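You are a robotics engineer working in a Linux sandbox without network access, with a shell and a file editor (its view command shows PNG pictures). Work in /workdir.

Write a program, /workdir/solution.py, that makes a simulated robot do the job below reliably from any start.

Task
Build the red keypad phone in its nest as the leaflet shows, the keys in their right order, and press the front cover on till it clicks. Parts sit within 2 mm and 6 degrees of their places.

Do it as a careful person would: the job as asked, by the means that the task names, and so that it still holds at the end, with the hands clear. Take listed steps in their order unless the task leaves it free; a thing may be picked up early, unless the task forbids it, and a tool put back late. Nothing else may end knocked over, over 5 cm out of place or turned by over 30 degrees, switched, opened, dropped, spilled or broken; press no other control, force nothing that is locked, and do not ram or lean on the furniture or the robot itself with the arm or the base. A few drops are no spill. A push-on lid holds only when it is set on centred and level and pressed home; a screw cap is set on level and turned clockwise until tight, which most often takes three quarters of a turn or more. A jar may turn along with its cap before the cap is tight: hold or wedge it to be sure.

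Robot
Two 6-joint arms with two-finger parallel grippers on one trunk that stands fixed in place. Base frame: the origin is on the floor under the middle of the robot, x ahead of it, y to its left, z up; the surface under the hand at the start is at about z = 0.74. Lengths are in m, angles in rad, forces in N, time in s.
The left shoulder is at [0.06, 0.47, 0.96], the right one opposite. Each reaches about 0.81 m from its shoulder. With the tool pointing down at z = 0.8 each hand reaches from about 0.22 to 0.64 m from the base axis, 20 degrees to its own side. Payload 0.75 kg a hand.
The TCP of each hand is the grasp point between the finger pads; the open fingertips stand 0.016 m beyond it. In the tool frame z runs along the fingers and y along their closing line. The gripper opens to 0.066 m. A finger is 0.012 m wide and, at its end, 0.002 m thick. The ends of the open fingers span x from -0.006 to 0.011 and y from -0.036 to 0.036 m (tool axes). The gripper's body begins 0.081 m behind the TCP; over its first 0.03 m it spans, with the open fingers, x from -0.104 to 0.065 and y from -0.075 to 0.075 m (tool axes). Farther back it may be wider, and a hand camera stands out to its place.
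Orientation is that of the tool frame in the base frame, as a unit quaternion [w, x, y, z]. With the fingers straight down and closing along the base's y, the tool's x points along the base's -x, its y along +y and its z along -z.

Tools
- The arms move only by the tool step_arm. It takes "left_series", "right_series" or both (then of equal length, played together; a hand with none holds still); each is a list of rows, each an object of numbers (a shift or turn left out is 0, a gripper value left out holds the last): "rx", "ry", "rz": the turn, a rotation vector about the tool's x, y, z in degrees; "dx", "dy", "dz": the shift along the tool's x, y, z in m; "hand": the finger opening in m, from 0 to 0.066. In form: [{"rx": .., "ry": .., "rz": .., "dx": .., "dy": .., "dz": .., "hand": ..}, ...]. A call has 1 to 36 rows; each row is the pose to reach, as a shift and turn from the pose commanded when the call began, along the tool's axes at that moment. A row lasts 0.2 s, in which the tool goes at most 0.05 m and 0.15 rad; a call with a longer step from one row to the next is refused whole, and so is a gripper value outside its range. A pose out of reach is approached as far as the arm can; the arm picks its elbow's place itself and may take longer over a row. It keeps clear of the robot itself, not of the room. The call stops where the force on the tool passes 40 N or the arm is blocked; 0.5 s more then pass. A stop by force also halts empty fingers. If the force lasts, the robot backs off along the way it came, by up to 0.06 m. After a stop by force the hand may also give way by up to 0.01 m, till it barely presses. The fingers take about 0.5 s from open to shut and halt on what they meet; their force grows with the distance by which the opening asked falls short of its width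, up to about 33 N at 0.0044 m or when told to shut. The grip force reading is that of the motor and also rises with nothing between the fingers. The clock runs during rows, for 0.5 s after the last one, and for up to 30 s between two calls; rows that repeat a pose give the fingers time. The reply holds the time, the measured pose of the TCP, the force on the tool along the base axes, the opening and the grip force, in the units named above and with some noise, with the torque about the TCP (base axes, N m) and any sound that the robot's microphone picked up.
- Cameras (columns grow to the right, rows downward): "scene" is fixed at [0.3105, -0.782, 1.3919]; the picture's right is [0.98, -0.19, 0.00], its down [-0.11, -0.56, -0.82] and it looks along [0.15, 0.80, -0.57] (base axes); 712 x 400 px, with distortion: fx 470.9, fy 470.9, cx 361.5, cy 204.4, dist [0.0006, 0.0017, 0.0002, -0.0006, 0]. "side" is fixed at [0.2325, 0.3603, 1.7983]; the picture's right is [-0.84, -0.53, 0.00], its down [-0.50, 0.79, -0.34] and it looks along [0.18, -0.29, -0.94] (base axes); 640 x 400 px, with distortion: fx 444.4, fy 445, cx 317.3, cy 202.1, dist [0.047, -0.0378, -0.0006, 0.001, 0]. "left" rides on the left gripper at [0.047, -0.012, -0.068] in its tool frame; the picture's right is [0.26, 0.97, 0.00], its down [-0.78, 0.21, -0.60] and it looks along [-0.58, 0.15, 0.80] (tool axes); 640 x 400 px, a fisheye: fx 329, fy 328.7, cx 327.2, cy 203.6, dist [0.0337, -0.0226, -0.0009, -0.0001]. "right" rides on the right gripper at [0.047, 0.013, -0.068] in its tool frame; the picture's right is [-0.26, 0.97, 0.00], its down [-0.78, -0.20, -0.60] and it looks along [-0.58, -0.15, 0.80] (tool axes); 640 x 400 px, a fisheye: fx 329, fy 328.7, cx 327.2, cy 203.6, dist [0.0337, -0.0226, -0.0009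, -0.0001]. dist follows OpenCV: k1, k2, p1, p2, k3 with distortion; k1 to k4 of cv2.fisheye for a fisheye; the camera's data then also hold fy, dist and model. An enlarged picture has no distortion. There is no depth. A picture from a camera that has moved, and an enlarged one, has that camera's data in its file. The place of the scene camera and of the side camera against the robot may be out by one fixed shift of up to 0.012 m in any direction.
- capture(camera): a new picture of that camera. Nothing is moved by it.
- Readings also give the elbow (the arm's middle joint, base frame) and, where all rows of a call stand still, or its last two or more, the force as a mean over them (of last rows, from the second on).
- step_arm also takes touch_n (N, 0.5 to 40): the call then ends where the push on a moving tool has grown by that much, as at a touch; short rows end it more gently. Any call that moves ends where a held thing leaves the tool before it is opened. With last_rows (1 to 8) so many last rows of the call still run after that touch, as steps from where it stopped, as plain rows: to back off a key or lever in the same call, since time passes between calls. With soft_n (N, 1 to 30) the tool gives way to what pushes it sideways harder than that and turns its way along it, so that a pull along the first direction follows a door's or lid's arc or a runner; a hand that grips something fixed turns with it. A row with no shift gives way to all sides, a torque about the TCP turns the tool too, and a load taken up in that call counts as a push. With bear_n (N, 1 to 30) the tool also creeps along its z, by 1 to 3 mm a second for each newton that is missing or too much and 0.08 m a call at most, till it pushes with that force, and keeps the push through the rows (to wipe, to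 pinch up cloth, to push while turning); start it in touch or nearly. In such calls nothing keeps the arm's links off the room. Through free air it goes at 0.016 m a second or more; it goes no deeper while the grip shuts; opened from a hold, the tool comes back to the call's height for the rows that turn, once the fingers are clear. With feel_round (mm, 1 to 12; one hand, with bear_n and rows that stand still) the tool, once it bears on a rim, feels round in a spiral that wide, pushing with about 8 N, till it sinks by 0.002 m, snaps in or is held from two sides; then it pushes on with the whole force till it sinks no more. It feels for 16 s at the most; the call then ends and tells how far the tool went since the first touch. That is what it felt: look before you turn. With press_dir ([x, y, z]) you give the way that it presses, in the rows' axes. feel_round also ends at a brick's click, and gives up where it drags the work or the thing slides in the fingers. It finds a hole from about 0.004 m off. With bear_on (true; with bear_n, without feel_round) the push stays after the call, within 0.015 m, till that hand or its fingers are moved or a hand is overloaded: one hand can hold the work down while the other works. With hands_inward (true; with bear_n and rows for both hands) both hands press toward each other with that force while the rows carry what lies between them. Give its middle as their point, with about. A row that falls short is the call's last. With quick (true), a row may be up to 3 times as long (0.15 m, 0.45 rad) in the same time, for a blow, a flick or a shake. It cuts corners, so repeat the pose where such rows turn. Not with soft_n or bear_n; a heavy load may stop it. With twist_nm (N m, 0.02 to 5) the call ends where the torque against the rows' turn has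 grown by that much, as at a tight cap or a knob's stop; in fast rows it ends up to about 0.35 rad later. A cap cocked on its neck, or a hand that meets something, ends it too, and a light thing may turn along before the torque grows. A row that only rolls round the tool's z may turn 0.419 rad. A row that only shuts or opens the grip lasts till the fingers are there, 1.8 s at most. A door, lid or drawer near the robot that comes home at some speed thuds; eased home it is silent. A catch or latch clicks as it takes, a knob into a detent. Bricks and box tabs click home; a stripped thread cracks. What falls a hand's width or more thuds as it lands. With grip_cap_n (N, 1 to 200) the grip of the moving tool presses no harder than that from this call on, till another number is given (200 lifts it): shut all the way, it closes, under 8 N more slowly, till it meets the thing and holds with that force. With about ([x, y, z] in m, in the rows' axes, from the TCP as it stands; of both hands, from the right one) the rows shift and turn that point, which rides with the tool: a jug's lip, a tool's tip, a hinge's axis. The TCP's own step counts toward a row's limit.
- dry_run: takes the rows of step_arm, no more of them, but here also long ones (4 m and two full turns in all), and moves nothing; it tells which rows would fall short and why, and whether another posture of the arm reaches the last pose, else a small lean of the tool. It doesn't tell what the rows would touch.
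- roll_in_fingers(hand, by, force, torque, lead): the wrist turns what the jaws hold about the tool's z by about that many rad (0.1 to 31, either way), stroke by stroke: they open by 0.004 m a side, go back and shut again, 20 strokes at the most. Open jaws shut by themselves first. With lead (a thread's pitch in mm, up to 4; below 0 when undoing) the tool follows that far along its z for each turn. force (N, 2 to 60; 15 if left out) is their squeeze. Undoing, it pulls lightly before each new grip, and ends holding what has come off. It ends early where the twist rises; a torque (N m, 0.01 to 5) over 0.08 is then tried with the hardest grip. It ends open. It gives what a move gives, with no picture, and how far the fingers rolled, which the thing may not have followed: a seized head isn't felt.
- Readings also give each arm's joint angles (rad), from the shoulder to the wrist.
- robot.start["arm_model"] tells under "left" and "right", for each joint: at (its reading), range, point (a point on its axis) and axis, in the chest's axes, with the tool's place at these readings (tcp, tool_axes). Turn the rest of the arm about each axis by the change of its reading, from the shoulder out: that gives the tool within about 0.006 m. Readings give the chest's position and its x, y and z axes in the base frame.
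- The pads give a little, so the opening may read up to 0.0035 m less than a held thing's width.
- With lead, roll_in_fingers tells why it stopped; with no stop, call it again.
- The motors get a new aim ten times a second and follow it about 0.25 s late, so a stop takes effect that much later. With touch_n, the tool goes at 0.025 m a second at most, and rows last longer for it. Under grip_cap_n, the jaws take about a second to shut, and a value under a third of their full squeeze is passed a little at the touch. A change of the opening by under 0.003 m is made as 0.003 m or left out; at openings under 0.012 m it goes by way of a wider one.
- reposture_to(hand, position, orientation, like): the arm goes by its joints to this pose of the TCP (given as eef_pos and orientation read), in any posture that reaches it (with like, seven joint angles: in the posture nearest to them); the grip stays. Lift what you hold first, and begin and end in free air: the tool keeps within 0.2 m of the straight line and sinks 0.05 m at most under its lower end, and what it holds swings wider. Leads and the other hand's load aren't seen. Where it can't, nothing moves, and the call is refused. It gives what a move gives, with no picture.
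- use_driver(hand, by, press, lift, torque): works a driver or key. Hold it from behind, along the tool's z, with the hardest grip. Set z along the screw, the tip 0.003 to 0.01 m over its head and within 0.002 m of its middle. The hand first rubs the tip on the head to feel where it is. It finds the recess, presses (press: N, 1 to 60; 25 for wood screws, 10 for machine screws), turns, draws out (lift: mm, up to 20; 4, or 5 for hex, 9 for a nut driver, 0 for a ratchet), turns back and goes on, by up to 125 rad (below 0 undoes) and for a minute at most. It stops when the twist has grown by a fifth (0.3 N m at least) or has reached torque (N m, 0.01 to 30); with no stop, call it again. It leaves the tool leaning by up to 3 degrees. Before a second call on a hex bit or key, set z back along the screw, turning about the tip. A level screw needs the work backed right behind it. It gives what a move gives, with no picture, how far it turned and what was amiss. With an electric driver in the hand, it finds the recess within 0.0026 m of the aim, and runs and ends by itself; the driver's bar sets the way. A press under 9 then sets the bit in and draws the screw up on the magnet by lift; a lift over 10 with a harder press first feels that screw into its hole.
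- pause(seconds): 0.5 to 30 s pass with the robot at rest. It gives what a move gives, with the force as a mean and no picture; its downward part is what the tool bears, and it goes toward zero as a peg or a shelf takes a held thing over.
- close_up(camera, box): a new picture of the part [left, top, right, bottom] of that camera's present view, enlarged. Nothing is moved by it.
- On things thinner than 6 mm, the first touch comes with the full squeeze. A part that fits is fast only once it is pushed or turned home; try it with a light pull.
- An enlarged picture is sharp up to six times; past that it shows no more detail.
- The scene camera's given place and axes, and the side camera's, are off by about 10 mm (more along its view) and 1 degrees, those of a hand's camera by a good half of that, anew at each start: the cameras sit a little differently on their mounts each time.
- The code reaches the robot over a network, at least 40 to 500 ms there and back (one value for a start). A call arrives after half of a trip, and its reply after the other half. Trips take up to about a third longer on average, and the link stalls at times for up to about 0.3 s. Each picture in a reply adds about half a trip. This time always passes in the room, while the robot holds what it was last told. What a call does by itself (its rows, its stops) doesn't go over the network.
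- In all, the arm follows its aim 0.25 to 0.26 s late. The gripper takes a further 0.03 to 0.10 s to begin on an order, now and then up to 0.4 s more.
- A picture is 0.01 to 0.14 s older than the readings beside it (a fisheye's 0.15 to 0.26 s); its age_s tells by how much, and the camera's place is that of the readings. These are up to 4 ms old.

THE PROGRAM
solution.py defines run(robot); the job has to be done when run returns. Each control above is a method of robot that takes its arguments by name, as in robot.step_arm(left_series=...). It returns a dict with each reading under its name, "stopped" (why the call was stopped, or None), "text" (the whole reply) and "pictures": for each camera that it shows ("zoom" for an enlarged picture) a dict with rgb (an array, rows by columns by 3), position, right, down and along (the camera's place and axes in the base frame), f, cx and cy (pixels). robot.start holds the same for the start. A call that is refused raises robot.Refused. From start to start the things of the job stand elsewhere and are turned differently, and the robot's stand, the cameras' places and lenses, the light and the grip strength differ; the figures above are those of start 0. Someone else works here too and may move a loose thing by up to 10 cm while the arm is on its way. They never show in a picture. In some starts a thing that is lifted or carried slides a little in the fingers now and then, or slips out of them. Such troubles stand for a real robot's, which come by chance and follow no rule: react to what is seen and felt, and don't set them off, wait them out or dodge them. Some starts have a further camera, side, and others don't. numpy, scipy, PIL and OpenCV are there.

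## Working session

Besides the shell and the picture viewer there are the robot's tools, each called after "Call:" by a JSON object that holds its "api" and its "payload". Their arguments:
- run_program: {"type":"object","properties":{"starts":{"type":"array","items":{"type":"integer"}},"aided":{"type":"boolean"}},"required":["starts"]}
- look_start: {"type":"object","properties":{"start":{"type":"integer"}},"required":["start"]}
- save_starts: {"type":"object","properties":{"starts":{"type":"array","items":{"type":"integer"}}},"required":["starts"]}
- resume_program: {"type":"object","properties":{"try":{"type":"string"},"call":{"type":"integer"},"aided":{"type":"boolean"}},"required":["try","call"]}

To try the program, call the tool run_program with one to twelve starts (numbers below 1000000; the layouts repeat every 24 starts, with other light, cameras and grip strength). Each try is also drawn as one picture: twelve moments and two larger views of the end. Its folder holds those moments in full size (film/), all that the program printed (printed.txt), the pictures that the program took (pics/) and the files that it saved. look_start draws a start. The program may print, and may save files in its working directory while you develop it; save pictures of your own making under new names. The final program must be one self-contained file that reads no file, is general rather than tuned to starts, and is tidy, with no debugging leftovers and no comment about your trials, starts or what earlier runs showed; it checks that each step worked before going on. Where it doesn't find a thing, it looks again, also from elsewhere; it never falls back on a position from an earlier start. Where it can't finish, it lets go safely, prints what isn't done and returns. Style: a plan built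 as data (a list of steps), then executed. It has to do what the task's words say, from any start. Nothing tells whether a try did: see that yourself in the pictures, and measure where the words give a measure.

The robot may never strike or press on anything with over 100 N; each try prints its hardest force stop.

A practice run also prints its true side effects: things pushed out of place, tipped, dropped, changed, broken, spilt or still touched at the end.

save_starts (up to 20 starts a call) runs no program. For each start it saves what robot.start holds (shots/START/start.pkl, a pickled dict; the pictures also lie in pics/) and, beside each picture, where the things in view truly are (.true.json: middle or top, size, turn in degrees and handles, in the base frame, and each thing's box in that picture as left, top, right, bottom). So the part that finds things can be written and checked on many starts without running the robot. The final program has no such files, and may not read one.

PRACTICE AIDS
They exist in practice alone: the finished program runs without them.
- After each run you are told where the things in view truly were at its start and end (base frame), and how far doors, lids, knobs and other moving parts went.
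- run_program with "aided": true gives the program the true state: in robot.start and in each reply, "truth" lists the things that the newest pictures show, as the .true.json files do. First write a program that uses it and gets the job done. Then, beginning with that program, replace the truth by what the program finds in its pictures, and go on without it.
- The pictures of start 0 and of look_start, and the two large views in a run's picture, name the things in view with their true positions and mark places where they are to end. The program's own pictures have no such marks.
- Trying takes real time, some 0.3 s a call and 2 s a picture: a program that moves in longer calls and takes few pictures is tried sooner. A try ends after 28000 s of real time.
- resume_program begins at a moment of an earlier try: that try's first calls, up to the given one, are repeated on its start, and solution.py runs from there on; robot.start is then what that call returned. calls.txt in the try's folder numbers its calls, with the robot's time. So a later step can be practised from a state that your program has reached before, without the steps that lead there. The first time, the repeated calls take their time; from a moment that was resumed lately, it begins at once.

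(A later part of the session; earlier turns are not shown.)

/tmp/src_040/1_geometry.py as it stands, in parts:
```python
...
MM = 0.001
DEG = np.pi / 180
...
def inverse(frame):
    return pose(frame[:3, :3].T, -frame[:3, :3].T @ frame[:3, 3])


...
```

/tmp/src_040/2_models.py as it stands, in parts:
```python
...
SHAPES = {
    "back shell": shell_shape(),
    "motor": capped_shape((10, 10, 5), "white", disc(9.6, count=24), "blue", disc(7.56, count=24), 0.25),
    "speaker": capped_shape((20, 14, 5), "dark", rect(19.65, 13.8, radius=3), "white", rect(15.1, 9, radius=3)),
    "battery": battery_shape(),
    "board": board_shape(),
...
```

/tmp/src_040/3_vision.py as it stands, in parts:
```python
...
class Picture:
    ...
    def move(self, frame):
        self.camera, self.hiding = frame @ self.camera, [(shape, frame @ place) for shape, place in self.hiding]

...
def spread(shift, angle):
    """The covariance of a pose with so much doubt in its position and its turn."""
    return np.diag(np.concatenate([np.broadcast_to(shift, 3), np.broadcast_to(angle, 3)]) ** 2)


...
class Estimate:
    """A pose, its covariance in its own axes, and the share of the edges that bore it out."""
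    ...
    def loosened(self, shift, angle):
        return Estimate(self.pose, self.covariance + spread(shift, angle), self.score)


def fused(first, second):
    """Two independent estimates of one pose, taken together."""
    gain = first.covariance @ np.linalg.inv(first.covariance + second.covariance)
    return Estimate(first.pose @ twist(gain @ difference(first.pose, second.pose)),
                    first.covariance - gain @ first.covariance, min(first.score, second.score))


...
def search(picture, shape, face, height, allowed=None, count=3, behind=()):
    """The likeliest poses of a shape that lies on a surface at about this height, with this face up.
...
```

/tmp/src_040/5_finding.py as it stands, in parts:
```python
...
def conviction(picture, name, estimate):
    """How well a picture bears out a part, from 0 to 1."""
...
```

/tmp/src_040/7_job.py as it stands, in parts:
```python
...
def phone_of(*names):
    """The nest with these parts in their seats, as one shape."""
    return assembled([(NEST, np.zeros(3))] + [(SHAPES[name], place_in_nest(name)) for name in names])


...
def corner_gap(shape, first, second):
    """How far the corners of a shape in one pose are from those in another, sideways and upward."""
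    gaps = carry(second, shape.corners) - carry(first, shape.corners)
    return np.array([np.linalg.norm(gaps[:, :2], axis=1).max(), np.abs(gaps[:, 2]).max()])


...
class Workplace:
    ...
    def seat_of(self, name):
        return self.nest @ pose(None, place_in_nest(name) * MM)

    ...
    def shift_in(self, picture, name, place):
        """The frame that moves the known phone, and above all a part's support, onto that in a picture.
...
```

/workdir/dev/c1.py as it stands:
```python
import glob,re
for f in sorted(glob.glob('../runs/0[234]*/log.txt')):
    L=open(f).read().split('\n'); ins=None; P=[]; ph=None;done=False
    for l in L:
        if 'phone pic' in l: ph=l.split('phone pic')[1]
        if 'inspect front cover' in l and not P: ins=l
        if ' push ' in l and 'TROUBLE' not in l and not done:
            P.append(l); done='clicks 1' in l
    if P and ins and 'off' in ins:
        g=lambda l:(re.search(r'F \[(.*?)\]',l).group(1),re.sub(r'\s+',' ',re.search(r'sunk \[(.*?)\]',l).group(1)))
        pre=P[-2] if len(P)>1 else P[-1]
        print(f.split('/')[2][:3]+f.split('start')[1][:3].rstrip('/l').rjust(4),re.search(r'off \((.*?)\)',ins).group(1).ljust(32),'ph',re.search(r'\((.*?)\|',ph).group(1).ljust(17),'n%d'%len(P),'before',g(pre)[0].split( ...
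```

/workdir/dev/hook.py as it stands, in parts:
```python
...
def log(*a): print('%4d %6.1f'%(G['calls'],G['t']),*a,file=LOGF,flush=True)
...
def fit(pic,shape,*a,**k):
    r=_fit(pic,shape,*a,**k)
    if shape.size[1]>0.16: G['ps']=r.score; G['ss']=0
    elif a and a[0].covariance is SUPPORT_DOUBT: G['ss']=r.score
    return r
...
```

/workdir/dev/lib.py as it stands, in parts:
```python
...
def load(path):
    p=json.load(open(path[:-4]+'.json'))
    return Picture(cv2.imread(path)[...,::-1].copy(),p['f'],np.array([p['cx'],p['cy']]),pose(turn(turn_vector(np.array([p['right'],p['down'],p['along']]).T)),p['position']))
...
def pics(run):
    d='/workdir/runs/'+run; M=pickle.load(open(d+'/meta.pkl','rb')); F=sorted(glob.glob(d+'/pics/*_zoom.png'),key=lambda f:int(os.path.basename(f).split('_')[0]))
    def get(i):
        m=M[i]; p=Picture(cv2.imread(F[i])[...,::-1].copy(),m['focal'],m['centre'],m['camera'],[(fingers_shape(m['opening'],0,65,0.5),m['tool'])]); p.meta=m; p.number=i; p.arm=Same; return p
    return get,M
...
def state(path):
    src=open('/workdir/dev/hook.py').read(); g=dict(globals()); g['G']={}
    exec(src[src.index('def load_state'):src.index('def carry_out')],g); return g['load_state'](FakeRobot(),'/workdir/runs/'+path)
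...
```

```bash
cd /workdir; cat src/3_vision.py
```

```text
# ---------------------------------------------------------------- fitting shapes to pictures

OVERSAMPLE = 2
NEAREST = 0.004
HIDDEN = 1
PROFILE = 5
REACH = 4
PROFILE_WEIGHTS = np.exp(-0.5 * (np.arange(-PROFILE, PROFILE + 1) / 2.2) ** 2).astype(np.float32)


class Picture:
    """A pinhole picture, the pose of its camera and the shapes that hide a part of it."""

    def __init__(self, rgb, focal, centre, camera, hiding=()):
        self.rgb, self.focal, self.centre, self.camera, self.hiding = rgb, focal, centre, camera, hiding
        self.size = np.array(rgb.shape[1::-1])
        self.hues = None

    def move(self, frame):
        self.camera, self.hiding = frame @ self.camera, [(shape, frame @ place) for shape, place in self.hiding]

    def project(self, seen):
        """The pixels of points given in the camera's frame."""
        return seen[..., :2] / np.maximum(seen[..., 2:], NEAREST) * self.focal + self.centre

    def pixels(self, points):
        return self.project(carry(inverse(self.camera), points))

    def shows(self, pixels, margin=0):
        return ((pixels >= margin) & (pixels <= self.size - 1 - margin)).all(axis=-1)

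    def scale_at(self, point):
        """Pixels per metre at a point."""
        return self.focal / max(carry(inverse(self.camera), point)[2], NEAREST)

    def cut_out(self, points, reduction):
        """The part of the picture about these points, made smaller."""
        pixels, margin = self.pixels(points), 20 * reduction
        low = np.clip(pixels.min(axis=0) - margin, 0, self.size - 2 * reduction).astype(int)
        high = np.clip(pixels.max(axis=0) + margin, low + 2 * reduction, self.size).astype(int)
        size = (high - low) // reduction
        high = low + size * reduction
        rgb = cv2.resize(self.rgb[low[1]:high[1], low[0]:high[0]], tuple(size), interpolation=cv2.INTER_AREA)
        return Picture(cv2.GaussianBlur(rgb.astype(np.float32), (0, 0), 0.6), self.focal / reduction,
                       (self.centre - low + 0.5) / reduction - 0.5, self.camera, self.hiding)


def normals_of(quads):
    normals = np.cross(quads[:, 1] - quads[:, 0], quads[:, 3] - quads[:, 0])
    return normals / (np.linalg.norm(normals, axis=1, keepdims=True) + 1e-18)


def facing(quads, eye):
    return ((eye - quads[:, 0]) * normals_of(quads)).sum(axis=1) > 0


def in_front(loop):
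    """What is left of a loop of points before the camera."""
    if loop[:, 2].min() >= NEAREST:
        return loop
    kept = []
    for a, b in zip(loop, np.roll(loop, -1, 0)):
        if a[2] >= NEAREST:
            kept.append(a)
        if (a[2] >= NEAREST) != (b[2] >= NEAREST):
            kept.append(a + (b - a) * (NEAREST - a[2]) / (b[2] - a[2]))
    return np.reshape(kept, (-1, 3))


def paint(canvas, picture, shape, place, first, plain=False):
    """Paint the numbers of a shape's faces from far to near: two for each slab, for light and for shade."""
    seen = inverse(picture.camera) @ place
    eye = inverse(seen)[:3, 3]

    def grid(points):
        return np.round(np.clip((picture.project(points) + 0.5) * OVERSAMPLE - 0.5, -3e4, 3e4) * 16).astype(np.int32)

    def loops_of(rings):
        return [loop for loop in (grid(in_front(carry(seen, ring))) for ring in rings) if len(loop)]

    faces = []
    for index, (slab, (under, over)) in enumerate(zip(shape.slabs, shape.caps)):
        if eye[2] > slab.top * MM:
            faces.append((slab.top * MM - eye[2], index, 2 * index + (place[2, 2] < 0.5), loops_of(over)))
        elif eye[2] < slab.bottom * MM < slab.top * MM:
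            faces.append((eye[2] - slab.bottom * MM, -index, 2 * index + (place[2, 2] > -0.5), loops_of(under)))
    front = facing(shape.pieces, eye)
    pieces = shape.pieces[front]
    numbers = 2 * shape.piece_slab[front] + (normals_of(pieces) @ place[2, :3] < 0.75)
    away, quads = (pieces.mean(axis=1) - eye).round(7), carry(seen, pieces)
    faces += [(-abs(step[2]), -np.hypot(step[0], step[1]), number, loops_of([piece]) if near else [drawn])
              for step, number, piece, drawn, near in zip(away, numbers, pieces, grid(quads),
                                                          quads[..., 2].min(axis=1) < NEAREST)]
    for _, _, number, loops in sorted(faces, key=lambda face: face[:2]):
        if loops:
            cv2.fillPoly(canvas, loops, int(first if plain else first + number), cv2.LINE_8, 4)


def render(picture, scene):
    """The face numbers that (shape, pose) pairs give, their colours, and the last shape's first number."""
    canvas = np.zeros(picture.size[::-1] * OVERSAMPLE, np.uint16)
    colours, first = [np.array([COLOURS["mat"], COLOURS["dark"]], np.float32)], 0
    for shape, place in scene:
        first = sum(map(len, colours))
        paint(canvas, picture, shape, place, first)
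        colours.append(shape.colours)
    for shape, place in picture.hiding:
        paint(canvas, picture, shape, place, HIDDEN, plain=True)
    return canvas, np.vstack(colours), first


def face_at(canvas, pixels):
    index = np.round((pixels + 0.5) * OVERSAMPLE - 0.5).astype(int)
    return canvas[np.clip(index[..., 1], 0, canvas.shape[0] - 1),
                  np.clip(index[..., 0], 0, canvas.shape[1] - 1)].astype(int)


def edge_points(picture, shape, place, canvas, first):
    """Points along the visible edges: in the shape, in the picture, their normals and their trust."""
    seen = inverse(picture.camera) @ place
    eye, walls = inverse(seen)[:3, 3], shape.walls
    tall = walls[:, 3, 2] > walls[:, 0, 2]
    front = facing(walls, eye)
    starts = np.vstack([walls[:, 3], walls[:, 0], walls[:, 0]])
    ends = np.vstack([walls[:, 2], walls[:, 1], walls[:, 3]])
    trust = np.tile(shape.wall_trust, 3) * np.concatenate([
        front | (eye[2] > walls[:, 3, 2]), tall & (front | (eye[2] < walls[:, 0, 2])),
        tall & (front != front[shape.previous_wall])])
    seen_starts, seen_ends = carry(seen, starts), carry(seen, ends)
    lines = picture.project(seen_ends) - picture.project(seen_starts)
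    lengths = np.linalg.norm(lines, axis=1)
    usable = np.minimum(lengths, 1500) * (trust > 0) * (np.minimum(seen_starts[:, 2], seen_ends[:, 2]) > 0.01)
    run = np.cumsum(usable)
    spacing = np.clip(run[-1] / 600, 2.5, 7)
    marks = np.arange(spacing / 2, run[-1], spacing)
    edge = np.searchsorted(run, marks)
    points = ends[edge] + (starts[edge] - ends[edge]) * ((run[edge] - marks) / usable[edge])[:, None]
    pixels = picture.project(carry(seen, points))
    normals = lines[edge, ::-1] * (1, -1) / lengths[edge, None]
    faces = face_at(canvas, pixels[:, None] + normals[:, None] * np.array([-1, 1, -3.5, 3.5])[:, None])
    own = (faces[:, :2] - first) // 2 == np.tile(shape.wall_slab, 3)[edge, None]
    keep = (faces[:, 0] != faces[:, 1]) & own.any(axis=1) & (faces != HIDDEN).all(axis=1) & picture.shows(pixels, 4)
    return points[keep], pixels[keep], normals[keep], trust[edge][keep] * spacing / 6


@dataclass
class Edges:
    """Points of a shape, each with the line in the picture on which it was found."""
    points: np.ndarray
    normals: np.ndarray
    offsets: np.ndarray
    weights: np.ndarray
    sought: float

    def misses(self, picture, place):
        """How many pixels each point is off its line, and how that changes with a twist of the shape."""
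        seen = inverse(picture.camera) @ place
        points = carry(seen, self.points)
        inward = -(self.normals * points[:, :2]).sum(axis=1) / points[:, 2]
        slopes = np.column_stack([self.normals, inward]) * (picture.focal / points[:, 2:]) @ seen[:3, :3]
        return ((self.normals * picture.project(points)).sum(axis=1) - self.offsets,
                np.hstack([slopes, np.cross(self.points, slopes)]))


def find_edges(picture, shape, place, behind):
    """Search across each edge for the change of colour that the rendering has there."""
    canvas, colours, first = render(picture, [*behind, (shape, place)])
    points, pixels, normals, trust = edge_points(picture, shape, place, canvas, first)
    if len(points) < 8:
        return None

    def across(steps):
        return pixels[:, None] + normals[:, None] * steps[:, None]

    wanted = colours[face_at(canvas, across(np.arange(-4 * (PROFILE + 3), 4 * (PROFILE + 3) + 1) / 4))]
    wanted = cv2.GaussianBlur(wanted, (0, 1), sigmaX=3.6, sigmaY=0.01)[:, ::4]
    wanted = (wanted[:, 2:] - wanted[:, :-2])[:, 2:-2]
    line, along = across(np.arange(-PROFILE - REACH - 1, PROFILE + REACH + 2)), normals[:, None, ::-1] * (-1, 1)
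    found = sum(cv2.remap(picture.rgb, (line + step * along).astype(np.float32), None, cv2.INTER_LINEAR,
                          borderMode=cv2.BORDER_REPLICATE) for step in (-1.3, 0, 1.3)) / 3
    found = np.lib.stride_tricks.sliding_window_view(found[:, 2:] - found[:, :-2], 2 * PROFILE + 1, axis=1)
    strength = np.einsum("nkc,nkc,k->n", wanted, wanted, PROFILE_WEIGHTS)[:, None] + 1e-6
    likeness = np.einsum("ndck,nkc->nd", found, wanted * PROFILE_WEIGHTS[:, None]) / np.sqrt(
        strength * (np.einsum("ndck,ndck,k->nd", found, found, PROFILE_WEIGHTS) + 60 + 0.02 * strength))
    steps = np.arange(-REACH, REACH + 1)
    best = np.argmax((likeness - 0.12 * (steps / REACH) ** 2)[:, 1:-1], axis=1) + 1
    before, peak, after = (likeness[np.arange(len(best)), best + k] for k in (-1, 0, 1))
    shift = steps[best] + np.clip(0.5 * (before - after) / np.minimum(before - 2 * peak + after, -1e-6), -1, 1)
    sought = trust * np.clip(np.sqrt(strength[:, 0]) / 60, 0, 1)
    sure = np.clip((peak - 0.45) / 0.35, 0, 1) * (peak >= np.maximum(before, after) - 0.03)
    return Edges(points, normals, (normals * pixels).sum(axis=1) + shift, sought * sure, sought.sum())


def spread(shift, angle):
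    """The covariance of a pose with so much doubt in its position and its turn."""
    return np.diag(np.concatenate([np.broadcast_to(shift, 3), np.broadcast_to(angle, 3)]) ** 2)


@dataclass
class Estimate:
    """A pose, its covariance in its own axes, and the share of the edges that bore it out."""
    pose: np.ndarray
    covariance: np.ndarray
    score: float = 0.0

    def moved(self, frame):
        return Estimate(frame @ self.pose, self.covariance, self.score)

    def loosened(self, shift, angle):
        return Estimate(self.pose, self.covariance + spread(shift, angle), self.score)


def fused(first, second):
    """Two independent estimates of one pose, taken together."""
    gain = first.covariance @ np.linalg.inv(first.covariance + second.covariance)
    return Estimate(first.pose @ twist(gain @ difference(first.pose, second.pose)),
                    first.covariance - gain @ first.covariance, min(first.score, second.score))


CAMERA_DOUBT = spread(0.25 * MM, 0.15 * DEG)
NO_DOUBT = spread(0.01 * MM, 0.01 * DEG)
FINEST_SCALE = 4 / MM


def reductions_for(picture, shape, guess, finest):
    """From the coarsest picture that the guess needs down to the finest."""
    scale = picture.scale_at(carry(guess.pose, shape.middle))
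    doubt = np.sqrt(np.diag(guess.covariance))
    blur = (doubt[:3].max() + doubt[3:].max() * shape.radius * 0.5) * scale
    coarsest = min(blur / 1.5, np.sort(shape.size)[1] * scale / 7)
    levels = [level for level in (16, 11, 8, 5, 3, 2, 1) if finest < level <= coarsest]
    return levels + [finest, finest]


def fit(picture, shape, guess, behind=(), camera_doubt=CAMERA_DOUBT, finest=1, start=None):
    """What is known of a shape's pose once this picture is added to the guess."""
    start = start or guess
    place = start.pose
    finest = max(finest, int(picture.scale_at(carry(place, shape.middle)) / FINEST_SCALE))
    pull = np.linalg.inv(guess.covariance + camera_doubt)
    for reduction in reductions_for(picture, shape, start, finest):
        part = picture.cut_out(carry(place, shape.walls.reshape(-1, 3)), reduction)
        edges = find_edges(part, shape, place, behind)
        if edges is None and reduction == finest:
            return Estimate(guess.pose, guess.covariance)
        if edges is None:
            continue
        for tolerance in (2.0, 2.0, 1.2, 1.0, 0.8):
            misses, slopes = edges.misses(part, place)
            weights = edges.weights / (1 + (misses / tolerance) ** 2) ** 2
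            information = slopes.T @ (slopes * weights[:, None])
            gradient = slopes.T @ (weights * misses)
            last = place
            place = place @ twist(-np.linalg.solve(information + pull, gradient + pull @ difference(guess.pose, place)))
    score = (edges.weights * np.exp(-0.5 * misses ** 2)).sum() / max(edges.sought, 8.0)
    ray = unit(carry(inverse(place), picture.camera[:3, 3]))
    depth_doubt = picture.focal / picture.scale_at(place[:3, 3]) * 0.08 * MM / shape.radius
    doubt = camera_doubt + np.pad(np.outer(ray, ray) * depth_doubt ** 2, (0, 3))
    damping = np.linalg.inv(np.eye(6) + information @ doubt)
    prior = np.linalg.inv(guess.covariance)
    covariance = np.linalg.inv(damping @ information + prior)
    step = -covariance @ (damping @ gradient + prior @ difference(guess.pose, last))
    return Estimate(last @ twist(step), covariance, score)


# ---------------------------------------------------------------- searching pictures for shapes

HUES = {"mat": (-0.46, -0.245), "white": (-0.01, 0.02), "red": (0.52, 0.26), "green": (-0.42, 0.06),
        "blue": (-0.21, -0.47), "yellow": (0.12, 0.42), "dark": (-0.07, -0.06)}
MAT, WHITE, DARK = (list(HUES).index(name) for name in ("mat", "white", "dark"))
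INK = len(HUES)
FACES = {"top": np.eye(3), "near side": about_x(-np.pi / 2), "far side": about_x(np.pi / 2), "foot": about_x(np.pi)}
CHANCE = np.random.default_rng(1)


def hue_of(rgb):
    """The number of the nearest hue, for colours as they are in neutral light."""
    rgb = np.asarray(rgb, np.float32)
    light = rgb.max(axis=-1)
    red = (rgb[..., 0] - rgb[..., 1]) / (light + 30)
    yellow = ((rgb[..., 0] + rgb[..., 1]) / 2 - rgb[..., 2]) / (light + 30)
    hue = np.argmin([(red - a) ** 2 + (yellow - b) ** 2 for a, b in HUES.values()], axis=0)
    return np.where((hue == WHITE) | (hue == DARK), np.where(light > 112, WHITE, DARK),
                    np.where(light < 45, DARK, hue)).astype(np.uint8)


HUE_TABLE = hue_of(np.moveaxis(np.mgrid[2:256:4, 2:256:4, 2:256:4], 0, -1))


def hues_in(picture):
    """The hue of each pixel, with the light judged by the colour of the mat."""
    if picture.hues is None:
        red, green, blue = sample = picture.rgb[::4, ::4].reshape(-1, 3).T.astype(float)
        mat = (green > 1.5 * red) & (blue > 1.5 * red) & (np.abs(green - blue) < 0.2 * green) & (green > 60)
        gain = np.array(COLOURS["mat"]) / np.median(sample[:, mat], axis=1) if mat.mean() > 0.02 else np.ones(3)
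        rgb = cv2.GaussianBlur(picture.rgb, (3, 3), 0.6) * gain.astype(np.float32)
        picture.hues = HUE_TABLE[tuple(np.moveaxis(np.minimum(rgb, 255).astype(np.uint8) // 4, -1, 0))]
    return picture.hues


def hidden_in(picture):
    return render(picture, [])[0][::OVERSAMPLE, ::OVERSAMPLE] == HIDDEN


def familiar_in(picture, scene):
    """The pixels that have the hue which these (shape, pose) pairs give them."""
    canvas, colours, _ = render(picture, scene)
    canvas = canvas[::OVERSAMPLE, ::OVERSAMPLE]
    return (canvas > HIDDEN) & (hue_of(colours)[canvas] == hues_in(picture))


def with_ink(hues, rgb, scale):
    """The hues, with a spot of ink for each small dark mark that white encloses."""
    light, hues = np.uint8(rgb[..., 0]), hues.copy()
    brightest = cv2.dilate(light, np.ones((int(4 * MM * scale) | 1,) * 2, np.uint8))
    stats = cv2.connectedComponentsWithStats(np.uint8((light < 0.7 * brightest) | (brightest < 100)), connectivity=4)[2]
    for left, top, width, height, _ in stats[1:]:
        if 1.7 * MM < max(width, height) / scale < 7.5 * MM:
            cv2.circle(hues, (int(left + width // 2), int(top + height // 2)), int(3.2 * MM * scale), INK, -1)
    return hues


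def hue_shares(hues, reduction):
    """How much of each hue there is about each pixel of a smaller picture."""
    return np.array([cv2.GaussianBlur(cv2.resize((hues == hue).astype(np.float32), None, fx=1 / reduction,
                                                 fy=1 / reduction, interpolation=cv2.INTER_AREA), (0, 0), 1.1)
                     for hue in range(INK + 1)])


@functools.cache
def probes_of(shape, face):
    """Points on a face of the shape and round it, in groups by the hue to expect, with that hue's share."""
    extent = np.abs(FACES[face] @ shape.size)
    grain = float(np.clip(shape.radius / 14, 0.55 * MM, 3 * MM))
    count = 4 * (int(extent[:2].max() / grain) + 12)
    to_face = pose(FACES[face], -FACES[face] @ shape.middle - UP * extent[2] / 2)
    view = Picture(np.zeros((count, count, 3)), 4 / grain, np.full(2, (count - 1) / 2), pose(about_x(np.pi), UP))
    canvas, colours, _ = render(view, [(shape, to_face)])
    hues = hue_of(colours)[canvas]
    hues = with_ink(hues, colours[canvas], 4 * OVERSAMPLE / grain) if shape.lettered else hues
    shares = hue_shares(hues, 4 * OVERSAMPLE)
    x, y = (np.mgrid[:count // 4, :count // 4][::-1] - (count / 4 - 1) / 2) * grain * np.array([1, -1])[:, None, None]
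    outside = np.maximum(np.abs(x) - extent[0] / 2, np.abs(y) - extent[1] / 2) / grain
    groups = []
    for hue, share in enumerate(shares):
        chosen = (outside > 1.5) & (outside < 3) if hue == MAT else share > max(0.6 * share.max(), 0.12)
        points = np.column_stack([x[chosen], y[chosen], np.zeros(chosen.sum())])
        if len(points):
            order = [0]
            while len(order) < min(len(points), 20):
                order.append(np.linalg.norm(points[:, None] - points[order], axis=2).min(axis=1).argmax())
            groups.append((hue, points[order], share[chosen][order], share[outside < 0].sum()))
    return to_face, grain, groups


def search(picture, shape, face, height, allowed=None, count=3, behind=()):
    """The likeliest poses of a shape that lies on a surface at about this height, with this face up.

    What the known things behind it account for counts less as the shape, and more as its surroundings.
    """
    to_face, grain, groups = probes_of(shape, face)
    level, eye = height - carry(to_face, shape.corners)[:, 2].min(), picture.camera[:3, 3]
    aim = picture.camera[:3, :3] @ np.append((picture.size / 2 - picture.centre) / picture.focal, 1)
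    middle = eye + aim * (level - eye[2]) / min(aim[2], -0.3)
    reduction = max(picture.scale_at(middle) * grain, 1.0)
    hues = with_ink(hues_in(picture), picture.rgb, picture.scale_at(middle)) if shape.lettered else hues_in(picture)
    shares = hue_shares(hues, reduction)
    unseen, familiar = (cv2.resize(np.float32(mask), shares.shape[:0:-1], interpolation=cv2.INTER_AREA)
                        for mask in (hidden_in(picture), familiar_in(picture, behind)))
    shares[:INK] *= 1 - 0.55 * familiar
    shares[MAT] = 0.4 + 0.6 * np.minimum(shares[MAT] + familiar, 1)
    shares = np.pad(shares * (1 - unseen), ((0, 0), (1, 1), (1, 1)))
    unseen = np.pad(unseen, 1, constant_values=1)
    to_camera = inverse(picture.camera)

    def cells(seen):
        index = np.clip((picture.project(seen) + 0.5) / reduction + 1, 0, np.array(unseen.shape[::-1]) - 1)
        return index[..., 1].astype(np.int32) * unseen.shape[1] + index[..., 0].astype(np.int32)

    def scores(rotations, positions, probes):
        rotations = (to_camera[:3, :3] @ rotations).astype(np.float32).transpose(0, 2, 1)
        positions = carry(to_camera, positions).astype(np.float32)[:, None]
        total = 1.0
        for hue, points, wanted, _ in groups:
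            index = cells(points[:probes].astype(np.float32) @ rotations + positions)
            met = np.minimum(shares[hue].take(index) / wanted[:probes], 1) + 0.45 * unseen.take(index)
            total = total * (0.03 + np.minimum(met, 1).mean(axis=1))
        return total ** (1 / len(groups))

    reach = 1.6 * (eye[2] - level)
    grid = np.mgrid[-reach:reach:1.5 * grain, -reach:reach:1.5 * grain].reshape(2, -1).T
    spots = np.column_stack([grid + middle[:2], np.full(len(grid), level)])
    spots = spots[picture.shows(picture.pixels(spots)) & (np.linalg.norm(grid, axis=1) <= reach)]
    spots = spots[allowed(spots)] if allowed else spots
    window = (int(2 * shape.radius / grain) | 1,) * 2
    for hue, _, _, amount in groups[1:]:
        possible = shares[hue] + 0.2 * unseen * min(amount / window[0] ** 2, 1)
        around = cv2.boxFilter(possible, -1, window, normalize=False)
        spots = spots[around.take(cells(carry(to_camera, spots))) > 0.25 * amount]
    if not len(spots):
        return []
    turns = np.array([about_z(yaw) for yaw in np.arange(0, 360, 12) * DEG])
    table = np.array([scores(rotation[None], spots, 7) for rotation in turns])
    best = np.argsort(-table, axis=None)[:150 * count]
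    best = best[table.take(best) > 0.45]
    rotations, positions = turns[best // len(spots)], spots[best % len(spots)]
    found = []
    while len(found) < 2 * count and len(positions):
        rotation, position = rotations[0], positions[0]
        apart = np.linalg.norm(positions - position, axis=1) > 4 * grain
        apart |= np.abs(rotations[:, :, 0] @ rotation[:, 0]) < 0.85
        rotations, positions = rotations[apart], positions[apart]
        found.append(polish(scores, rotation, position, grain, eye))
    found.sort(key=lambda candidate: -candidate[0])
    doubt = spread(np.array([grain, grain, 6 * MM]), np.array([15, 15, 7]) * DEG)
    doubt = np.kron(np.eye(2), FACES[face].T) @ doubt @ np.kron(np.eye(2), FACES[face])
    return [Estimate(place @ to_face, doubt, score) for score, place in found[:count]]


def polish(scores, rotation, position, grain, eye):
    """Improve a rough pose by trying others about it, tilted ones too."""
    change = np.zeros(6)
    steps = np.array([grain, grain, 0.02, 14 * DEG, 14 * DEG, 6 * DEG])
    for _ in range(4):
        tries = change + CHANCE.normal(size=(160, 6)) * steps
        tries[:, 2] = np.clip(tries[:, 2], -0.03, 0.1)
        rotations = Rotation.from_rotvec(tries[:, 3:]).as_matrix() @ rotation
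        positions = position + tries[:, :3] * (1, 1, 0) + (eye - position) * tries[:, 2:3]
        results = scores(rotations, positions, None) * (1 - 0.15 * (tries[:, 3:5] ** 2).sum(axis=1))
        order = np.argsort(-results)
        change, steps = tries[order[:12]].mean(axis=0), 0.5 * steps + 0.4 * tries[order[:12]].std(axis=0)
    return float(results[order[0]]), pose(turn(change[3:]) @ rotation, position + change[:3] * (1, 1, 0)
                                          + (eye - position) * change[2])


def turned_round(estimate, shape):
    """The same estimate with the shape's ends exchanged, about its axis that is nearest to upright."""
    half_turn = np.diag(np.where(np.arange(3) == np.abs(estimate.pose[2, :3]).argmax(), 1.0, -1.0))
    return Estimate(estimate.pose @ turned_about(shape.middle, half_turn), estimate.covariance)


def likeness(picture, shape, place):
    """How well the colours within a shape's outline go with its rendering, from -1 to 1."""
    reduction = max(int(picture.scale_at(place[:3, 3]) * shape.radius / 90), 1)
    part = picture.cut_out(carry(place, shape.corners), reduction)
    canvas, colours, first = render(part, [(shape, place)])
    drawn = cv2.GaussianBlur(cv2.resize(colours[canvas], tuple(part.size), interpolation=cv2.INTER_AREA), (0, 0), 0.9)
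    within = cv2.erode(np.uint8(canvas >= first), np.ones((5, 5), np.uint8))[::OVERSAMPLE, ::OVERSAMPLE] > 0
    if within.sum() < 12:
        return 0.0
    drawn, shown = drawn[within] - drawn[within].mean(axis=0), part.rgb[within] - part.rgb[within].mean(axis=0)
    return float((drawn * shown).sum() / np.sqrt((drawn ** 2 + 4).sum() * (shown ** 2 + 4).sum()))


def standing_out(picture, shape, place):
    """How far the hues within a shape's outline are its own, and those round it are others."""
    canvas, colours, first = render(picture, [(shape, place)])
    canvas, hues = canvas[::OVERSAMPLE, ::OVERSAMPLE], hues_in(picture)
    own = canvas >= first
    distance = cv2.distanceTransform(np.uint8(~own), cv2.DIST_L2, 3) / picture.scale_at(place[:3, 3])
    around = (distance > 0.7 * MM) & (distance < 2.5 * MM) & (canvas != HIDDEN)
    if not own.any() or not around.any():
        return 0.0
    expected = hue_of(colours)[canvas[own]]
    return float((hues[own] == expected).mean() * (hues[around] != np.bincount(expected).argmax()).mean())


def recognise(picture, shapes, guess, behind=()):
    """Which of these shapes of one size lies near the guess, and which way round: its key and its estimate."""
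    first = next(iter(shapes.values()))
    rough = int(np.clip(picture.scale_at(guess.pose[:3, 3]) * first.radius / 70, 1, 3))
    best = max((fit(picture, first, way, behind, finest=rough) for way in (guess, turned_round(guess, first))),
               key=lambda estimate: estimate.score)
    for _ in range(2):
        tests = (likeness,) if tilt_of(best.pose) < 50 * DEG else (likeness, standing_out)
        key, way = max(itertools.product(shapes, (best, turned_round(best, first))),
                       key=lambda choice: sum(test(picture, shapes[choice[0]], choice[1].pose) for test in tests))
        best = fit(picture, shapes[key], Estimate(way.pose, guess.covariance), behind,
                   start=way.loosened(0.7 * MM, 2 * DEG))
        if best.score < 0.25:
            break
    return key, best
```

```bash
cd /workdir/dev; export OMP_NUM_THREADS=1 OPENBLAS_NUM_THREADS=1; cat > u1.py <<'E'
from lib import *
import re
for d in sorted(glob.glob('../runs/040_*')+glob.glob('../runs/037_*')):
    run=d.split('/')[-1]; L=open(d+'/log.txt').read().split('\n')
    k=[i for i,l in enumerate(L) if 'SEATED front cover' in l]
    if not k: continue
    n=int(re.search(r'pic (\d+)',L[k[0]-1]).group(1))
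    get,M=pics(run); w=state(run+'/state_13.pkl'); S=pickle.load(open(d+'/seen.pkl','rb'))
    cov=[q for j,nm,q in S if nm=='front cover' and j==n][0]
    ps=[get(n-1),get(n)]
    for p in ps:
        p.move(inverse(w.shift_in(p,'front cover',cov)))
        c=fit(p,SHAPES['front cover'],Estimate(cov,spread(0.7*MM,0.5*DEG)),[(w.phone,w.nest)])
        p.hiding=[(SHAPES['front cover'],c.pose),*p.hiding]
    out=[]
    for name in ('display','call row','row 456','row *0#'):
        guess=Estimate(w.seat_of(name),spread(np.array([1,1,0.5])*MM,np.array([0.5,0.5,2])*DEG))
        behind=[(phone_of(*(o for o in w.seated if o!=name)),w.nest)]
        ss=[fit(p,SHAPES[name],guess,behind,start=guess.loosened(1.5*MM,0)) for p in ps]
        f=fused(*ss)
        out.append('%s s%.2f %.2f c%.2f %.2f gap %s'%(name[:4],ss[0].score,ss[1].score,*[conviction(p,name,s) for p,s in zip(ps,ss)],(corner_gap(SHAPES[name],w.seat_of(name),f.pose)*1e3).round(1)))
    print(run[1:],' | '.join(out),flush=True)
E
timeout 500 python u1.py 2>&1 | head -30
```

```text
37_start24 disp s0.94 0.92 c0.00 0.76 gap [0.6 0.3] | call s0.81 0.88 c0.65 0.77 gap [0.1 0.1] | row  s0.89 0.89 c0.75 0.79 gap [0.3 0.1] | row  s0.84 0.83 c0.74 0.77 gap [0.8 0.1]
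37_start25 disp s0.86 0.91 c0.00 0.58 gap [0.4 0.4] | call s0.84 0.88 c0.70 0.75 gap [0.  0.1] | row  s0.78 0.86 c0.66 0.75 gap [0.3 0.1] | row  s0.56 0.87 c0.47 0.72 gap [0.2 0.2]
37_start26 disp s0.93 0.83 c0.00 0.45 gap [0.3 0.3] | call s0.84 0.84 c0.67 0.74 gap [0.4 0.1] | row  s0.90 0.89 c0.75 0.77 gap [0.4 0.1] | row  s0.58 0.88 c0.48 0.76 gap [0.6 0.2]
37_start27 disp s0.88 0.95 c0.00 0.73 gap [0.5 0.4] | call s0.82 0.85 c0.66 0.70 gap [0.2 0.1] | row  s0.80 0.86 c0.64 0.72 gap [0.3 0.1] | row  s0.53 0.88 c0.40 0.76 gap [0.2 0.1]
37_start28 disp s0.92 0.91 c0.00 0.69 gap [0.7 0.6] | call s0.85 0.84 c0.71 0.72 gap [0.5 0.3] | row  s0.85 0.85 c0.72 0.72 gap [0.3 0.1] | row  s0.57 0.89 c0.47 0.81 gap [0.4 0.1]
37_start29 disp s0.97 0.95 c0.00 0.64 gap [0.7 0.5] | call s0.86 0.82 c0.69 0.70 gap [0.2 0.2] | row  s0.88 0.82 c0.75 0.71 gap [0.3 0.1] | row  s0.54 0.85 c0.45 0.76 gap [0.6 0.2]
37_start30 disp s0.78 0.62 c0.00 0.28 gap [0.6 0.3] | call s0.80 0.87 c0.62 0.76 gap [0.2 0.2] | row  s0.81 0.88 c0.66 0.75 gap [0.5 0.2] | row  s0.58 0.86 c0.47 0.75 gap [0.5 0.1]
37_start31 disp s0.62 0.93 c0.00 0.73 gap [0.4 0.2] | call s0.84 0.81 c0.65 0.69 gap [0.4 0.1] | row  s0.91 0.90 c0.75 0.78 gap [0.4 0.3] | row  s0.74 0.85 c0.63 0.76 gap [0.8 0.4]
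37_start32 disp s0.84 0.00 c0.00 0.00 gap [0.5 0.1] | call s0.85 0.82 c0.75 0.69 gap [0.2 0.3] | row  s0.91 0.82 c0.78 0.71 gap [0.3 0.2] | row  s0.62 0.74 c0.48 0.64 gap [0.6 0.3]
37_start34 disp s0.75 0.92 c0.00 0.83 gap [0.5 0.2] | call s0.71 0.88 c0.56 0.76 gap [0.3 0.2] | row  s0.85 0.72 c0.70 0.61 gap [0.4 0.2] | row  s0.86 0.86 c0.75 0.78 gap [0.5 0.2]
37_start35 disp s0.88 0.97 c0.00 0.70 gap [0.1 0.3] | call s0.87 0.83 c0.77 0.71 gap [0.4 0.1] | row  s0.89 0.78 c0.76 0.66 gap [0.2 0.2] | row  s0.51 0.82 c0.41 0.73 gap [0.4 0.2]
40_start185 disp s0.46 0.77 c0.00 0.26 gap [1.  0.2] | call s0.78 0.81 c0.62 0.68 gap [1.  0.1] | row  s0.89 0.81 c0.77 0.71 gap [0.8 0.1] | row  s0.81 0.83 c0.71 0.71 gap [0.9 0.1]
40_start37 disp s0.81 0.97 c0.00 0.84 gap [0.9 0.3] | call s0.78 0.78 c0.64 0.68 gap [0.7 0.1] | row  s0.88 0.86 c0.74 0.77 gap [0.4 0.2] | row  s0.67 0.86 c0.57 0.77 gap [0.7 0.3]
40_start38 disp s0.79 0.94 c0.00 0.63 gap [0.2 0.3] | call s0.87 0.84 c0.80 0.74 gap [0.4 0.1] | row  s0.90 0.92 c0.77 0.81 gap [0.6 0.1] | row  s0.62 0.86 c0.47 0.75 gap [0.9 0.2]
40_start39 disp s0.88 0.90 c0.00 0.46 gap [0.3 0.4] | call s0.88 0.83 c0.77 0.71 gap [0.3 0.1] | row  s0.92 0.85 c0.78 0.74 gap [0.4 0.2] | row  s0.75 0.79 c0.63 0.69 gap [0.6 0.1]
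40_start42 disp s0.78 0.93 c0.00 0.69 gap [0.5 0.3] | call s0.80 0.88 c0.63 0.75 gap [0.1 0.1] | row  s0.87 0.90 c0.74 0.79 gap [0.2 0.1] | row  s0.56 0.85 c0.46 0.76 gap [0.3 0.3]
40_start43 disp s0.88 0.73 c0.00 0.36 gap [0.8 0.4] | call s0.86 0.89 c0.68 0.76 gap [0.1 0.1] | row  s0.90 0.65 c0.77 0.56 gap [0.2 0.1] | row  s0.70 0.82 c0.61 0.72 gap [0.1 0.2]
40_start44 disp s0.52 0.94 c0.00 0.76 gap [0.4 0.1] | call s0.84 0.86 c0.67 0.74 gap [0.4 0.2] | row  s0.83 0.90 c0.69 0.79 gap [0.5 0.2] | row  s0.67 0.87 c0.55 0.77 gap [0.7 0.2]
40_start45 disp s0.48 0.00 c0.00 0.00 gap [1.2 0.2] | call s0.86 0.85 c0.71 0.74 gap [0.2 0.1] | row  s0.91 0.86 c0.78 0.75 gap [0.1 0.1] | row  s0.56 0.86 c0.46 0.76 gap [0.4 0.1]
40_start47 disp s0.65 0.89 c0.00 0.43 gap [0.6 0.1] | call s0.76 0.88 c0.66 0.76 gap [0.2 0.1] | row  s0.90 0.89 c0.76 0.77 gap [0.3 0.1] | row  s0.72 0.91 c0.62 0.81 gap [0.5 0.2]
```

```bash
cd /workdir/dev; python c1.py 2>&1 | tail -42 | cut -c1-170; grep -E "push|pop|snap|TROUBLE" ../runs/040_start45/log.txt | head -24 | cut -c1-170
```

```text
026  23 -0.80 0.21 -0.19|-0.5 -4.4 -0.0  ph 0.03 -0.75 0.33   n5 before  24.3 at  0.2 sunk 1.9 -0.1 
026   3 -0.87 0.20 1.85|-0.3 -2.4 0.1    ph -0.11 -0.77 0.04  n5 before  25.4 at  1.5 sunk 1.2 -0.5 
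026   4 -0.26 -0.72 0.29|-0.3 -0.2 0.9   ph -0.80 -0.66 -0.11 n5 before  24.0 at  0.3 sunk 2.3 0.3 
028  10 0.45 0.84 -1.30|0.0 0.2 -0.5     ph -0.65 -0.68 0.29  n2 before  10.6 at  15.3 sunk 0.6 1.2 
028   5 -0.05 1.06 -0.20|-0.0 0.8 0.3    ph -1.07 -0.53 -0.09 n3 before  13.4 at  13.6 sunk 1.1 1.7 
028   6 -0.46 0.14 -0.39|-0.4 -0.5 -0.2  ph 0.37 -0.11 -0.08  n1 before  9.9 at  9.9 sunk 1.6 1.6 
033  12 -0.10 0.96 -0.36|-0.5 0.1 0.1    ph -0.44 -0.13 -0.14 n4 before  18.7 at  20.0 sunk 0.5 1. 
033  13 -0.67 1.10 -0.13|0.1 -0.2 -0.4   ph 0.45 -0.71 0.29   n3 before  14.6 at  17.4 sunk 1. 1.9 
033  14 -0.07 0.60 -1.19|0.1 0.9 -0.6    ph -1.40 -0.23 0.53  n3 before  16.1 at  16.3 sunk 1.3 2.1 
033  15 0.23 0.99 -0.28|-0.7 0.3 -0.8    ph -1.18 -0.66 -0.57 n3 before  15.1 at  17.3 sunk 1.4 2. 
033  16 -0.00 0.61 -0.83|-0.5 -0.2 -0.3  ph -1.05 0.17 0.50   n3 before  15.0 at  17.2 sunk 1.4 2.2 
033  18 0.94 -0.10 0.97|-0.2 -0.4 -0.8   ph -1.45 -0.37 1.29  n5 before  20.1 at  21.4 sunk 2.4 2.9 pop
033  21 0.05 0.28 -0.40|-0.0 -0.5 0.1    ph 0.45 -0.08 0.60   n2 before  12.1 at  15.0 sunk 0.9 1.7 
033  22 -0.33 0.30 -0.54|0.2 -0.5 0.0    ph 0.71 -0.16 0.95   n1 before  9.8 at  9.8 sunk 1.8 1.8 
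033  23 -0.31 0.42 -0.57|0.2 0.4 0.1     ph -0.38 0.20 0.34   n1 before  8.9 at  8.9 sunk 1.4 1.4 
034  10 0.07 0.02 -0.78|0.0 1.1 -0.5     ph -1.02 0.06 0.92   n2 before  11.1 at  14.2 sunk 0.6 1.8 
034  13 -0.08 0.48 -0.57|-0.4 0.5 0.4    ph 0.57 -0.61 1.50   n2 before  11.8 at  12.7 sunk 0.8 1.3 
034  19 -0.20 0.52 -1.34|0.2 0.3 -0.3    ph -0.66 -0.09 0.39  n2 before  10.2 at  11.1 sunk 1.1 2.1 
034   3 0.16 0.34 -0.32|-0.6 0.7 0.3     ph -0.20 -0.27 0.58  n1 before  7.9 at  7.9 sunk 1.1 1.1 
034   5 -0.31 -0.05 -0.37|0.1 -0.2 -0.6  ph -0.09 0.04 0.22   n3 before  14.3 at  16.7 sunk 1.1 1.6 
034   7 -0.46 0.29 -0.59|-0.5 -0.1 -0.3  ph 0.61 -0.36 0.99   n3 before  13.9 at  16.4 sunk 1.1 1.8 
034   8 0.09 0.69 -1.07|0.1 0.2 0.1      ph -0.61 -0.15 -0.00 n3 before  15.7 at  17.5 sunk 1.1 1.8 
037  24 -0.07 0.70 -0.09|-0.1 0.4 -0.2   ph -0.25 -0.36 0.15  n3 before  15.6 at  16.1 sunk 1. 1.5 
037  25 -0.38 0.38 -1.08|-0.1 0.0 -0.2   ph -0.57 -0.33 0.51  n4 before  16.6 at  19.5 sunk 1.1 1.8 
037  26 -0.16 0.40 -0.45|-0.0 -0.7 -0.4  ph 0.60 -0.34 1.26   n3 before  14.1 at  15.2 sunk 1.2 1.8 
037  27 -0.28 0.42 -0.80|-0.2 -0.5 -0.1  ph 0.23 -0.52 0.73   n2 before  12.0 at  13.5 sunk 0.7 1.1 
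037  28 0.14 0.64 -0.74|-0.3 0.7 0.3     ph -0.90 -0.85 -0.17 n4 before  17.0 at  17.5 sunk 1.6 2.3 
037  29 -0.27 0.48 -0.38|-0.3 0.5 0.2    ph -0.57 -0.37 0.39  n4 before  15.9 at  19.2 sunk 0.7 1.8 
037  30 0.20 0.58 -0.73|-0.3 -0.7 -0.0   ph -0.10 -0.49 0.50  n2 before  10.9 at  11.3 sunk 1.2 2. 
037  31 0.13 0.70 -0.25|-0.3 -0.6 -0.1   ph -0.09 -0.64 1.53  n3 before  15.1 at  16.6 sunk 1.1 1.7 
037  32 0.05 -0.07 -0.89|-0.0 1.0 -0.7   ph -0.36 -0.07 0.75  n4 before  20.6 at  20.6 sunk 0.9 1.5 
037  34 -0.41 0.80 -0.04|-0.2 -0.9 -0.1  ph 0.70 -0.92 0.03   n1 before  8.7 at  8.7 sunk 1.4 1.4 
037  35 -0.29 0.12 -0.57|0.1 -0.1 -0.1   ph 0.55 0.15 0.20    n4 before  17.7 at  18.6 sunk 1.6 2.1 
040 185 0.62 -0.33 0.46|0.5 -0.7 -0.5    ph -1.35 -0.03 1.41  n2 before  12.5 at  14.3 sunk 1.3 2.1 
040  37 -0.02 0.43 -0.28|-0.4 0.5 -0.4   ph -0.57 -0.57 -0.03 n1 before  10.5 at  10.5 sunk 1.6 1.6 
040  38 0.05 -0.48 -0.12|-0.0 0.6 0.6    ph -0.57 0.09 1.27   n3 before  14.2 at  14.5 sunk 1.2 2.1 
040  39 -0.13 -0.41 -0.54|0.7 -0.2 -0.0  ph -0.88 0.10 0.48   n1 before  10.1 at  10.1 sunk 1.6 1.6 
040  42 0.07 0.91 -0.59|-0.4 0.2 0.8     ph 0.11 -0.72 0.20   n4 before  16.8 at  19.7 sunk 1.5 2.2 
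040  43 -0.22 0.61 -1.33|0.4 0.0 -0.5    ph -0.26 -0.28 -0.21 n4 before  16.8 at  18.7 sunk 1.2 1.9 
040  44 -0.39 0.56 -0.20|-0.2 -1.0 -0.3  ph 1.22 -0.23 0.01   n2 before  12.2 at  14.3 sunk 0.5 1.3 
040  45 -0.50 0.69 -0.89|0.1 0.4 0.1     ph -0.18 -0.50 0.23  n34 before  25.5 at  1.3 sunk 1.2 -3. 
040  47 0.03 1.06 -0.40|-0.3 0.1 -0.7    ph -0.43 -0.34 1.02  n3 before  13.8 at  16.9 sunk 0.9 1.5 
 914 1482.4   push 8 F [9.5, -5.8, 12.6] sunk [ 0.1 -0.4  0.7 -0.2  0.1  0. ] clicks 0
 915 1483.6   push 12 F [3.3, -4.2, 15.7] sunk [ 0.5 -0.9  0.8 -0.4  0.1  0.2] clicks 0
 916 1484.9   push 16 F [10.7, -10.7, 18.3] sunk [ 0.6 -0.8  0.9 -0.4  0.1  0.1] clicks 0
 917 1486.1   push 20 F [13.6, -12.0, 20.6] sunk [ 0.7 -0.8  1.  -0.5  0.2  0.4] clicks 0
 918 1487.5   push 24 F [17.8, -15.4, 24.5] sunk [ 0.7 -0.9  1.1 -0.5  0.3  0.5] clicks 0
 919 1488.8   TROUBLE in push Stopped the left arm stopped: stopped in row 3 (left hand): the force on the tool passed its limit at 40 N (the readings are from after the 
 920 1489.9   push 0.0 F [-5.0, 3.1, 0.9] sunk [ 0.8  0.3 -1.3  0.2  0.  -0.1] clicks 0
 933 1505.5   push 8 F [9.5, -6.7, 11.2] sunk [-0.  -0.4  0.4 -0.1  0.1  0.1] clicks 0
 934 1506.8   push 12 F [3.0, -4.3, 14.9] sunk [ 0.5 -0.7  0.5 -0.2  0.1  0.1] clicks 0
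 935 1508.1   push 16 F [11.3, -10.2, 16.6] sunk [ 0.5 -0.8  0.6 -0.4  0.1  0.1] clicks 0
 936 1509.3   push 20 F [12.3, -11.7, 20.3] sunk [ 0.7 -0.9  0.8 -0.5  0.3  0.4] clicks 0
 937 1510.6   push 24 F [13.7, -14.3, 23.2] sunk [ 1.  -0.9  0.9 -0.4  0.2  0.5] clicks 0
 938 1511.8   push 28 F [17.8, -17.3, 26.7] sunk [ 1.2 -0.8  1.  -0.6  0.4  0.6] clicks 0
 939 1512.9   TROUBLE in push Stopped the left arm stopped: stopped in row 2 (left hand): the force on the tool passed its limit at 40 N (the readings are from after the 
 940 1513.9   push 0.0 F [-4.4, 4.3, 1.4] sunk [ 1.5  0.5 -1.3  0.1 -0.   0.3] clicks 0
 952 1528.8   push 8 F [8.3, -5.7, 12.3] sunk [-0.2 -0.1  0.5 -0.2  0.2  0. ] clicks 0
 953 1530.0   push 12 F [2.9, -3.7, 14.9] sunk [ 0.8 -0.8  0.7 -0.4  0.1  0. ] clicks 0
 954 1531.3   push 16 F [8.9, -8.3, 17.2] sunk [ 0.9 -0.8  0.8 -0.5  0.3  0.1] clicks 0
 955 1532.5   push 20 F [14.9, -13.7, 20.9] sunk [ 1.1 -0.8  1.  -0.6  0.4  0.5] clicks 0
 956 1533.8   push 24 F [15.7, -14.8, 24.0] sunk [ 1.3 -0.9  1.1 -0.6  0.4  0.5] clicks 0
 957 1535.0   push 28 F [16.2, -15.8, 27.2] sunk [ 1.6 -1.   1.  -0.5  0.5  0.6] clicks 0
 958 1536.1   TROUBLE in push Stopped the left arm stopped: stopped in row 3 (left hand): the force on the tool passed its limit at 40 N (the readings are from after the 
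 959 1537.2   push 0.0 F [-8.7, 7.6, 2.6] sunk [ 1.6  0.8 -2.7  0.4  0.1  0.3] clicks 0
 969 1550.2   push 8 F [7.1, -6.7, 11.1] sunk [ 0.5 -0.4  0.8 -0.1 -0.1  0.2] clicks 0
```

```bash
cd /workdir/dev; cat ed.py; cat x5.py; cat x8.py; cat build.sh; sed -n 1,45p ../src/1_geometry.py
```

```text
def sub(path,old,new,n=1):
    path='/workdir/src/'+[f for f in __import__('os').listdir('/workdir/src') if f.startswith(str(path))][0]
    s=open(path).read(); assert s.count(old)>=1,(path,old); open(path,'w').write(s.replace(old,new) if n==0 else s.replace(old,new,n))
def between(path,a,b,new):
    path='/workdir/src/'+[f for f in __import__('os').listdir('/workdir/src') if f.startswith(str(path))][0]
    s=open(path).read(); i=s.index(a); j=s.index(b,i) if b else len(s); open(path,'w').write(s[:i]+new+s[j:])
MOVES_PER_PART=8; MOST_TROUBLES=0
# forced troubles: a drop after the lift, a drop on the way, a release beside the seat
LUCK=np.random.default_rng(int.from_bytes(os.urandom(4),'little')); FORCED={}
def chance(h,p):
    if FORCED.get(h.name,0)>=1 or LUCK.random()>p*(0.4 if SHAPES[h.name].radius>0.04 else 1): return False
    FORCED[h.name]=1; return True
def drop(h,why):
    a=h.arm; log('  FORCED',why,h.name,P(a.tool@h.held.pose)); a.grip(min(a.opening+0.008,0.066)); a.grip(0.0); raise Stopped('forced drop')
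_over=Handling.carry_over
def carry_over(h,target):
    a=h.arm
    if chance(h,0.1): drop(h,'after lift')
    j=a.solve(shifted(target@inverse(h.held.pose),UP*HOVER))
    if j is not None and chance(h,0.2):
        way=a.route(j); rows=a.rows_to([a.aim_for(q) for q in way],0.6); n=int(LUCK.integers(1,len(rows)+1))
        a.play(rows[:n]); drop(h,'on the way %d/%d'%(n,len(rows)))
    _over(h,target)
Handling.carry_over=carry_over
_seat=Handling.put_in_seat
def put_in_seat(h,planner,target):
    if chance(h,0.14):
        b=LUCK.uniform(0,6.28); d=LUCK.uniform(1.5,4)*MM*np.array([np.cos(b),np.sin(b),0]); log('  FORCED beside',h.name,d*1e3); target=shifted(target,d)
    _seat(h,planner,target)
Handling.put_in_seat=put_in_seat
def run(robot):
    robot=Proxy(robot)
    try:
        w=Workplace(robot); w.calibrate('right')
        global side_for,faces_of; side_for=lambda p:'right'
        c=[np.array(t['centre']) for t in robot.start['truth'] if t['name']=='small display'][0]
        w.arms['right'].look(np.array([0.36,0.0,0.74]),0.22,0.125) and None
        w.remember('display',w.look_round('display',c))
        log('===== 6 display (')
        for k in range(6):
            if not w.inspect('display',w.loose['display'][0]) and not any(w.inspect('display',g) for g in w.look_round('display',c)[:2]): break
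            seen=w.loose['display'][0]
            if seen.pose[0,3]<0.5: break
            w.survey=lambda:None
            try: Handling(w,SEATS['display']).move(seen)
            except Trouble as e: log('RESULT',e); break
    except Exception: log(traceback.format_exc()); print(traceback.format_exc()[-600:])
    log('END cpu %.0f'%time.process_time())
#!/bin/bash
cat /workdir/src/*.py "$@" > /workdir/solution.py
"""Build the red keypad phone in its nest.

The hand cameras are calibrated against the fingers and the nest, the parts are found by
fitting their shapes to pictures, and each is carried to its seat and checked there.
Poses are 4 x 4 matrices in the base frame; lengths are in m unless they are marked mm.
"""
import contextlib
import copy
import functools
import itertools
from dataclasses import dataclass, replace

import cv2
import numpy as np
from scipy.optimize import least_squares
from scipy.spatial.transform import Rotation

cv2.setNumThreads(1)

MM = 0.001
DEG = np.pi / 180
UP = np.array([0.0, 0.0, 1.0])


class Trouble(Exception):
    """Something did not go as it should."""


class Stopped(Trouble):
    """The robot ended a move early."""


class Lost(Trouble):
    """A part is not where it was expected."""


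# ---------------------------------------------------------------- poses

def turn(vector):
    """The rotation matrix of a rotation vector."""
    return cv2.Rodrigues(np.array(vector, float))[0]


def turn_vector(matrix):
    return cv2.Rodrigues(np.ascontiguousarray(matrix))[0].ravel()
```

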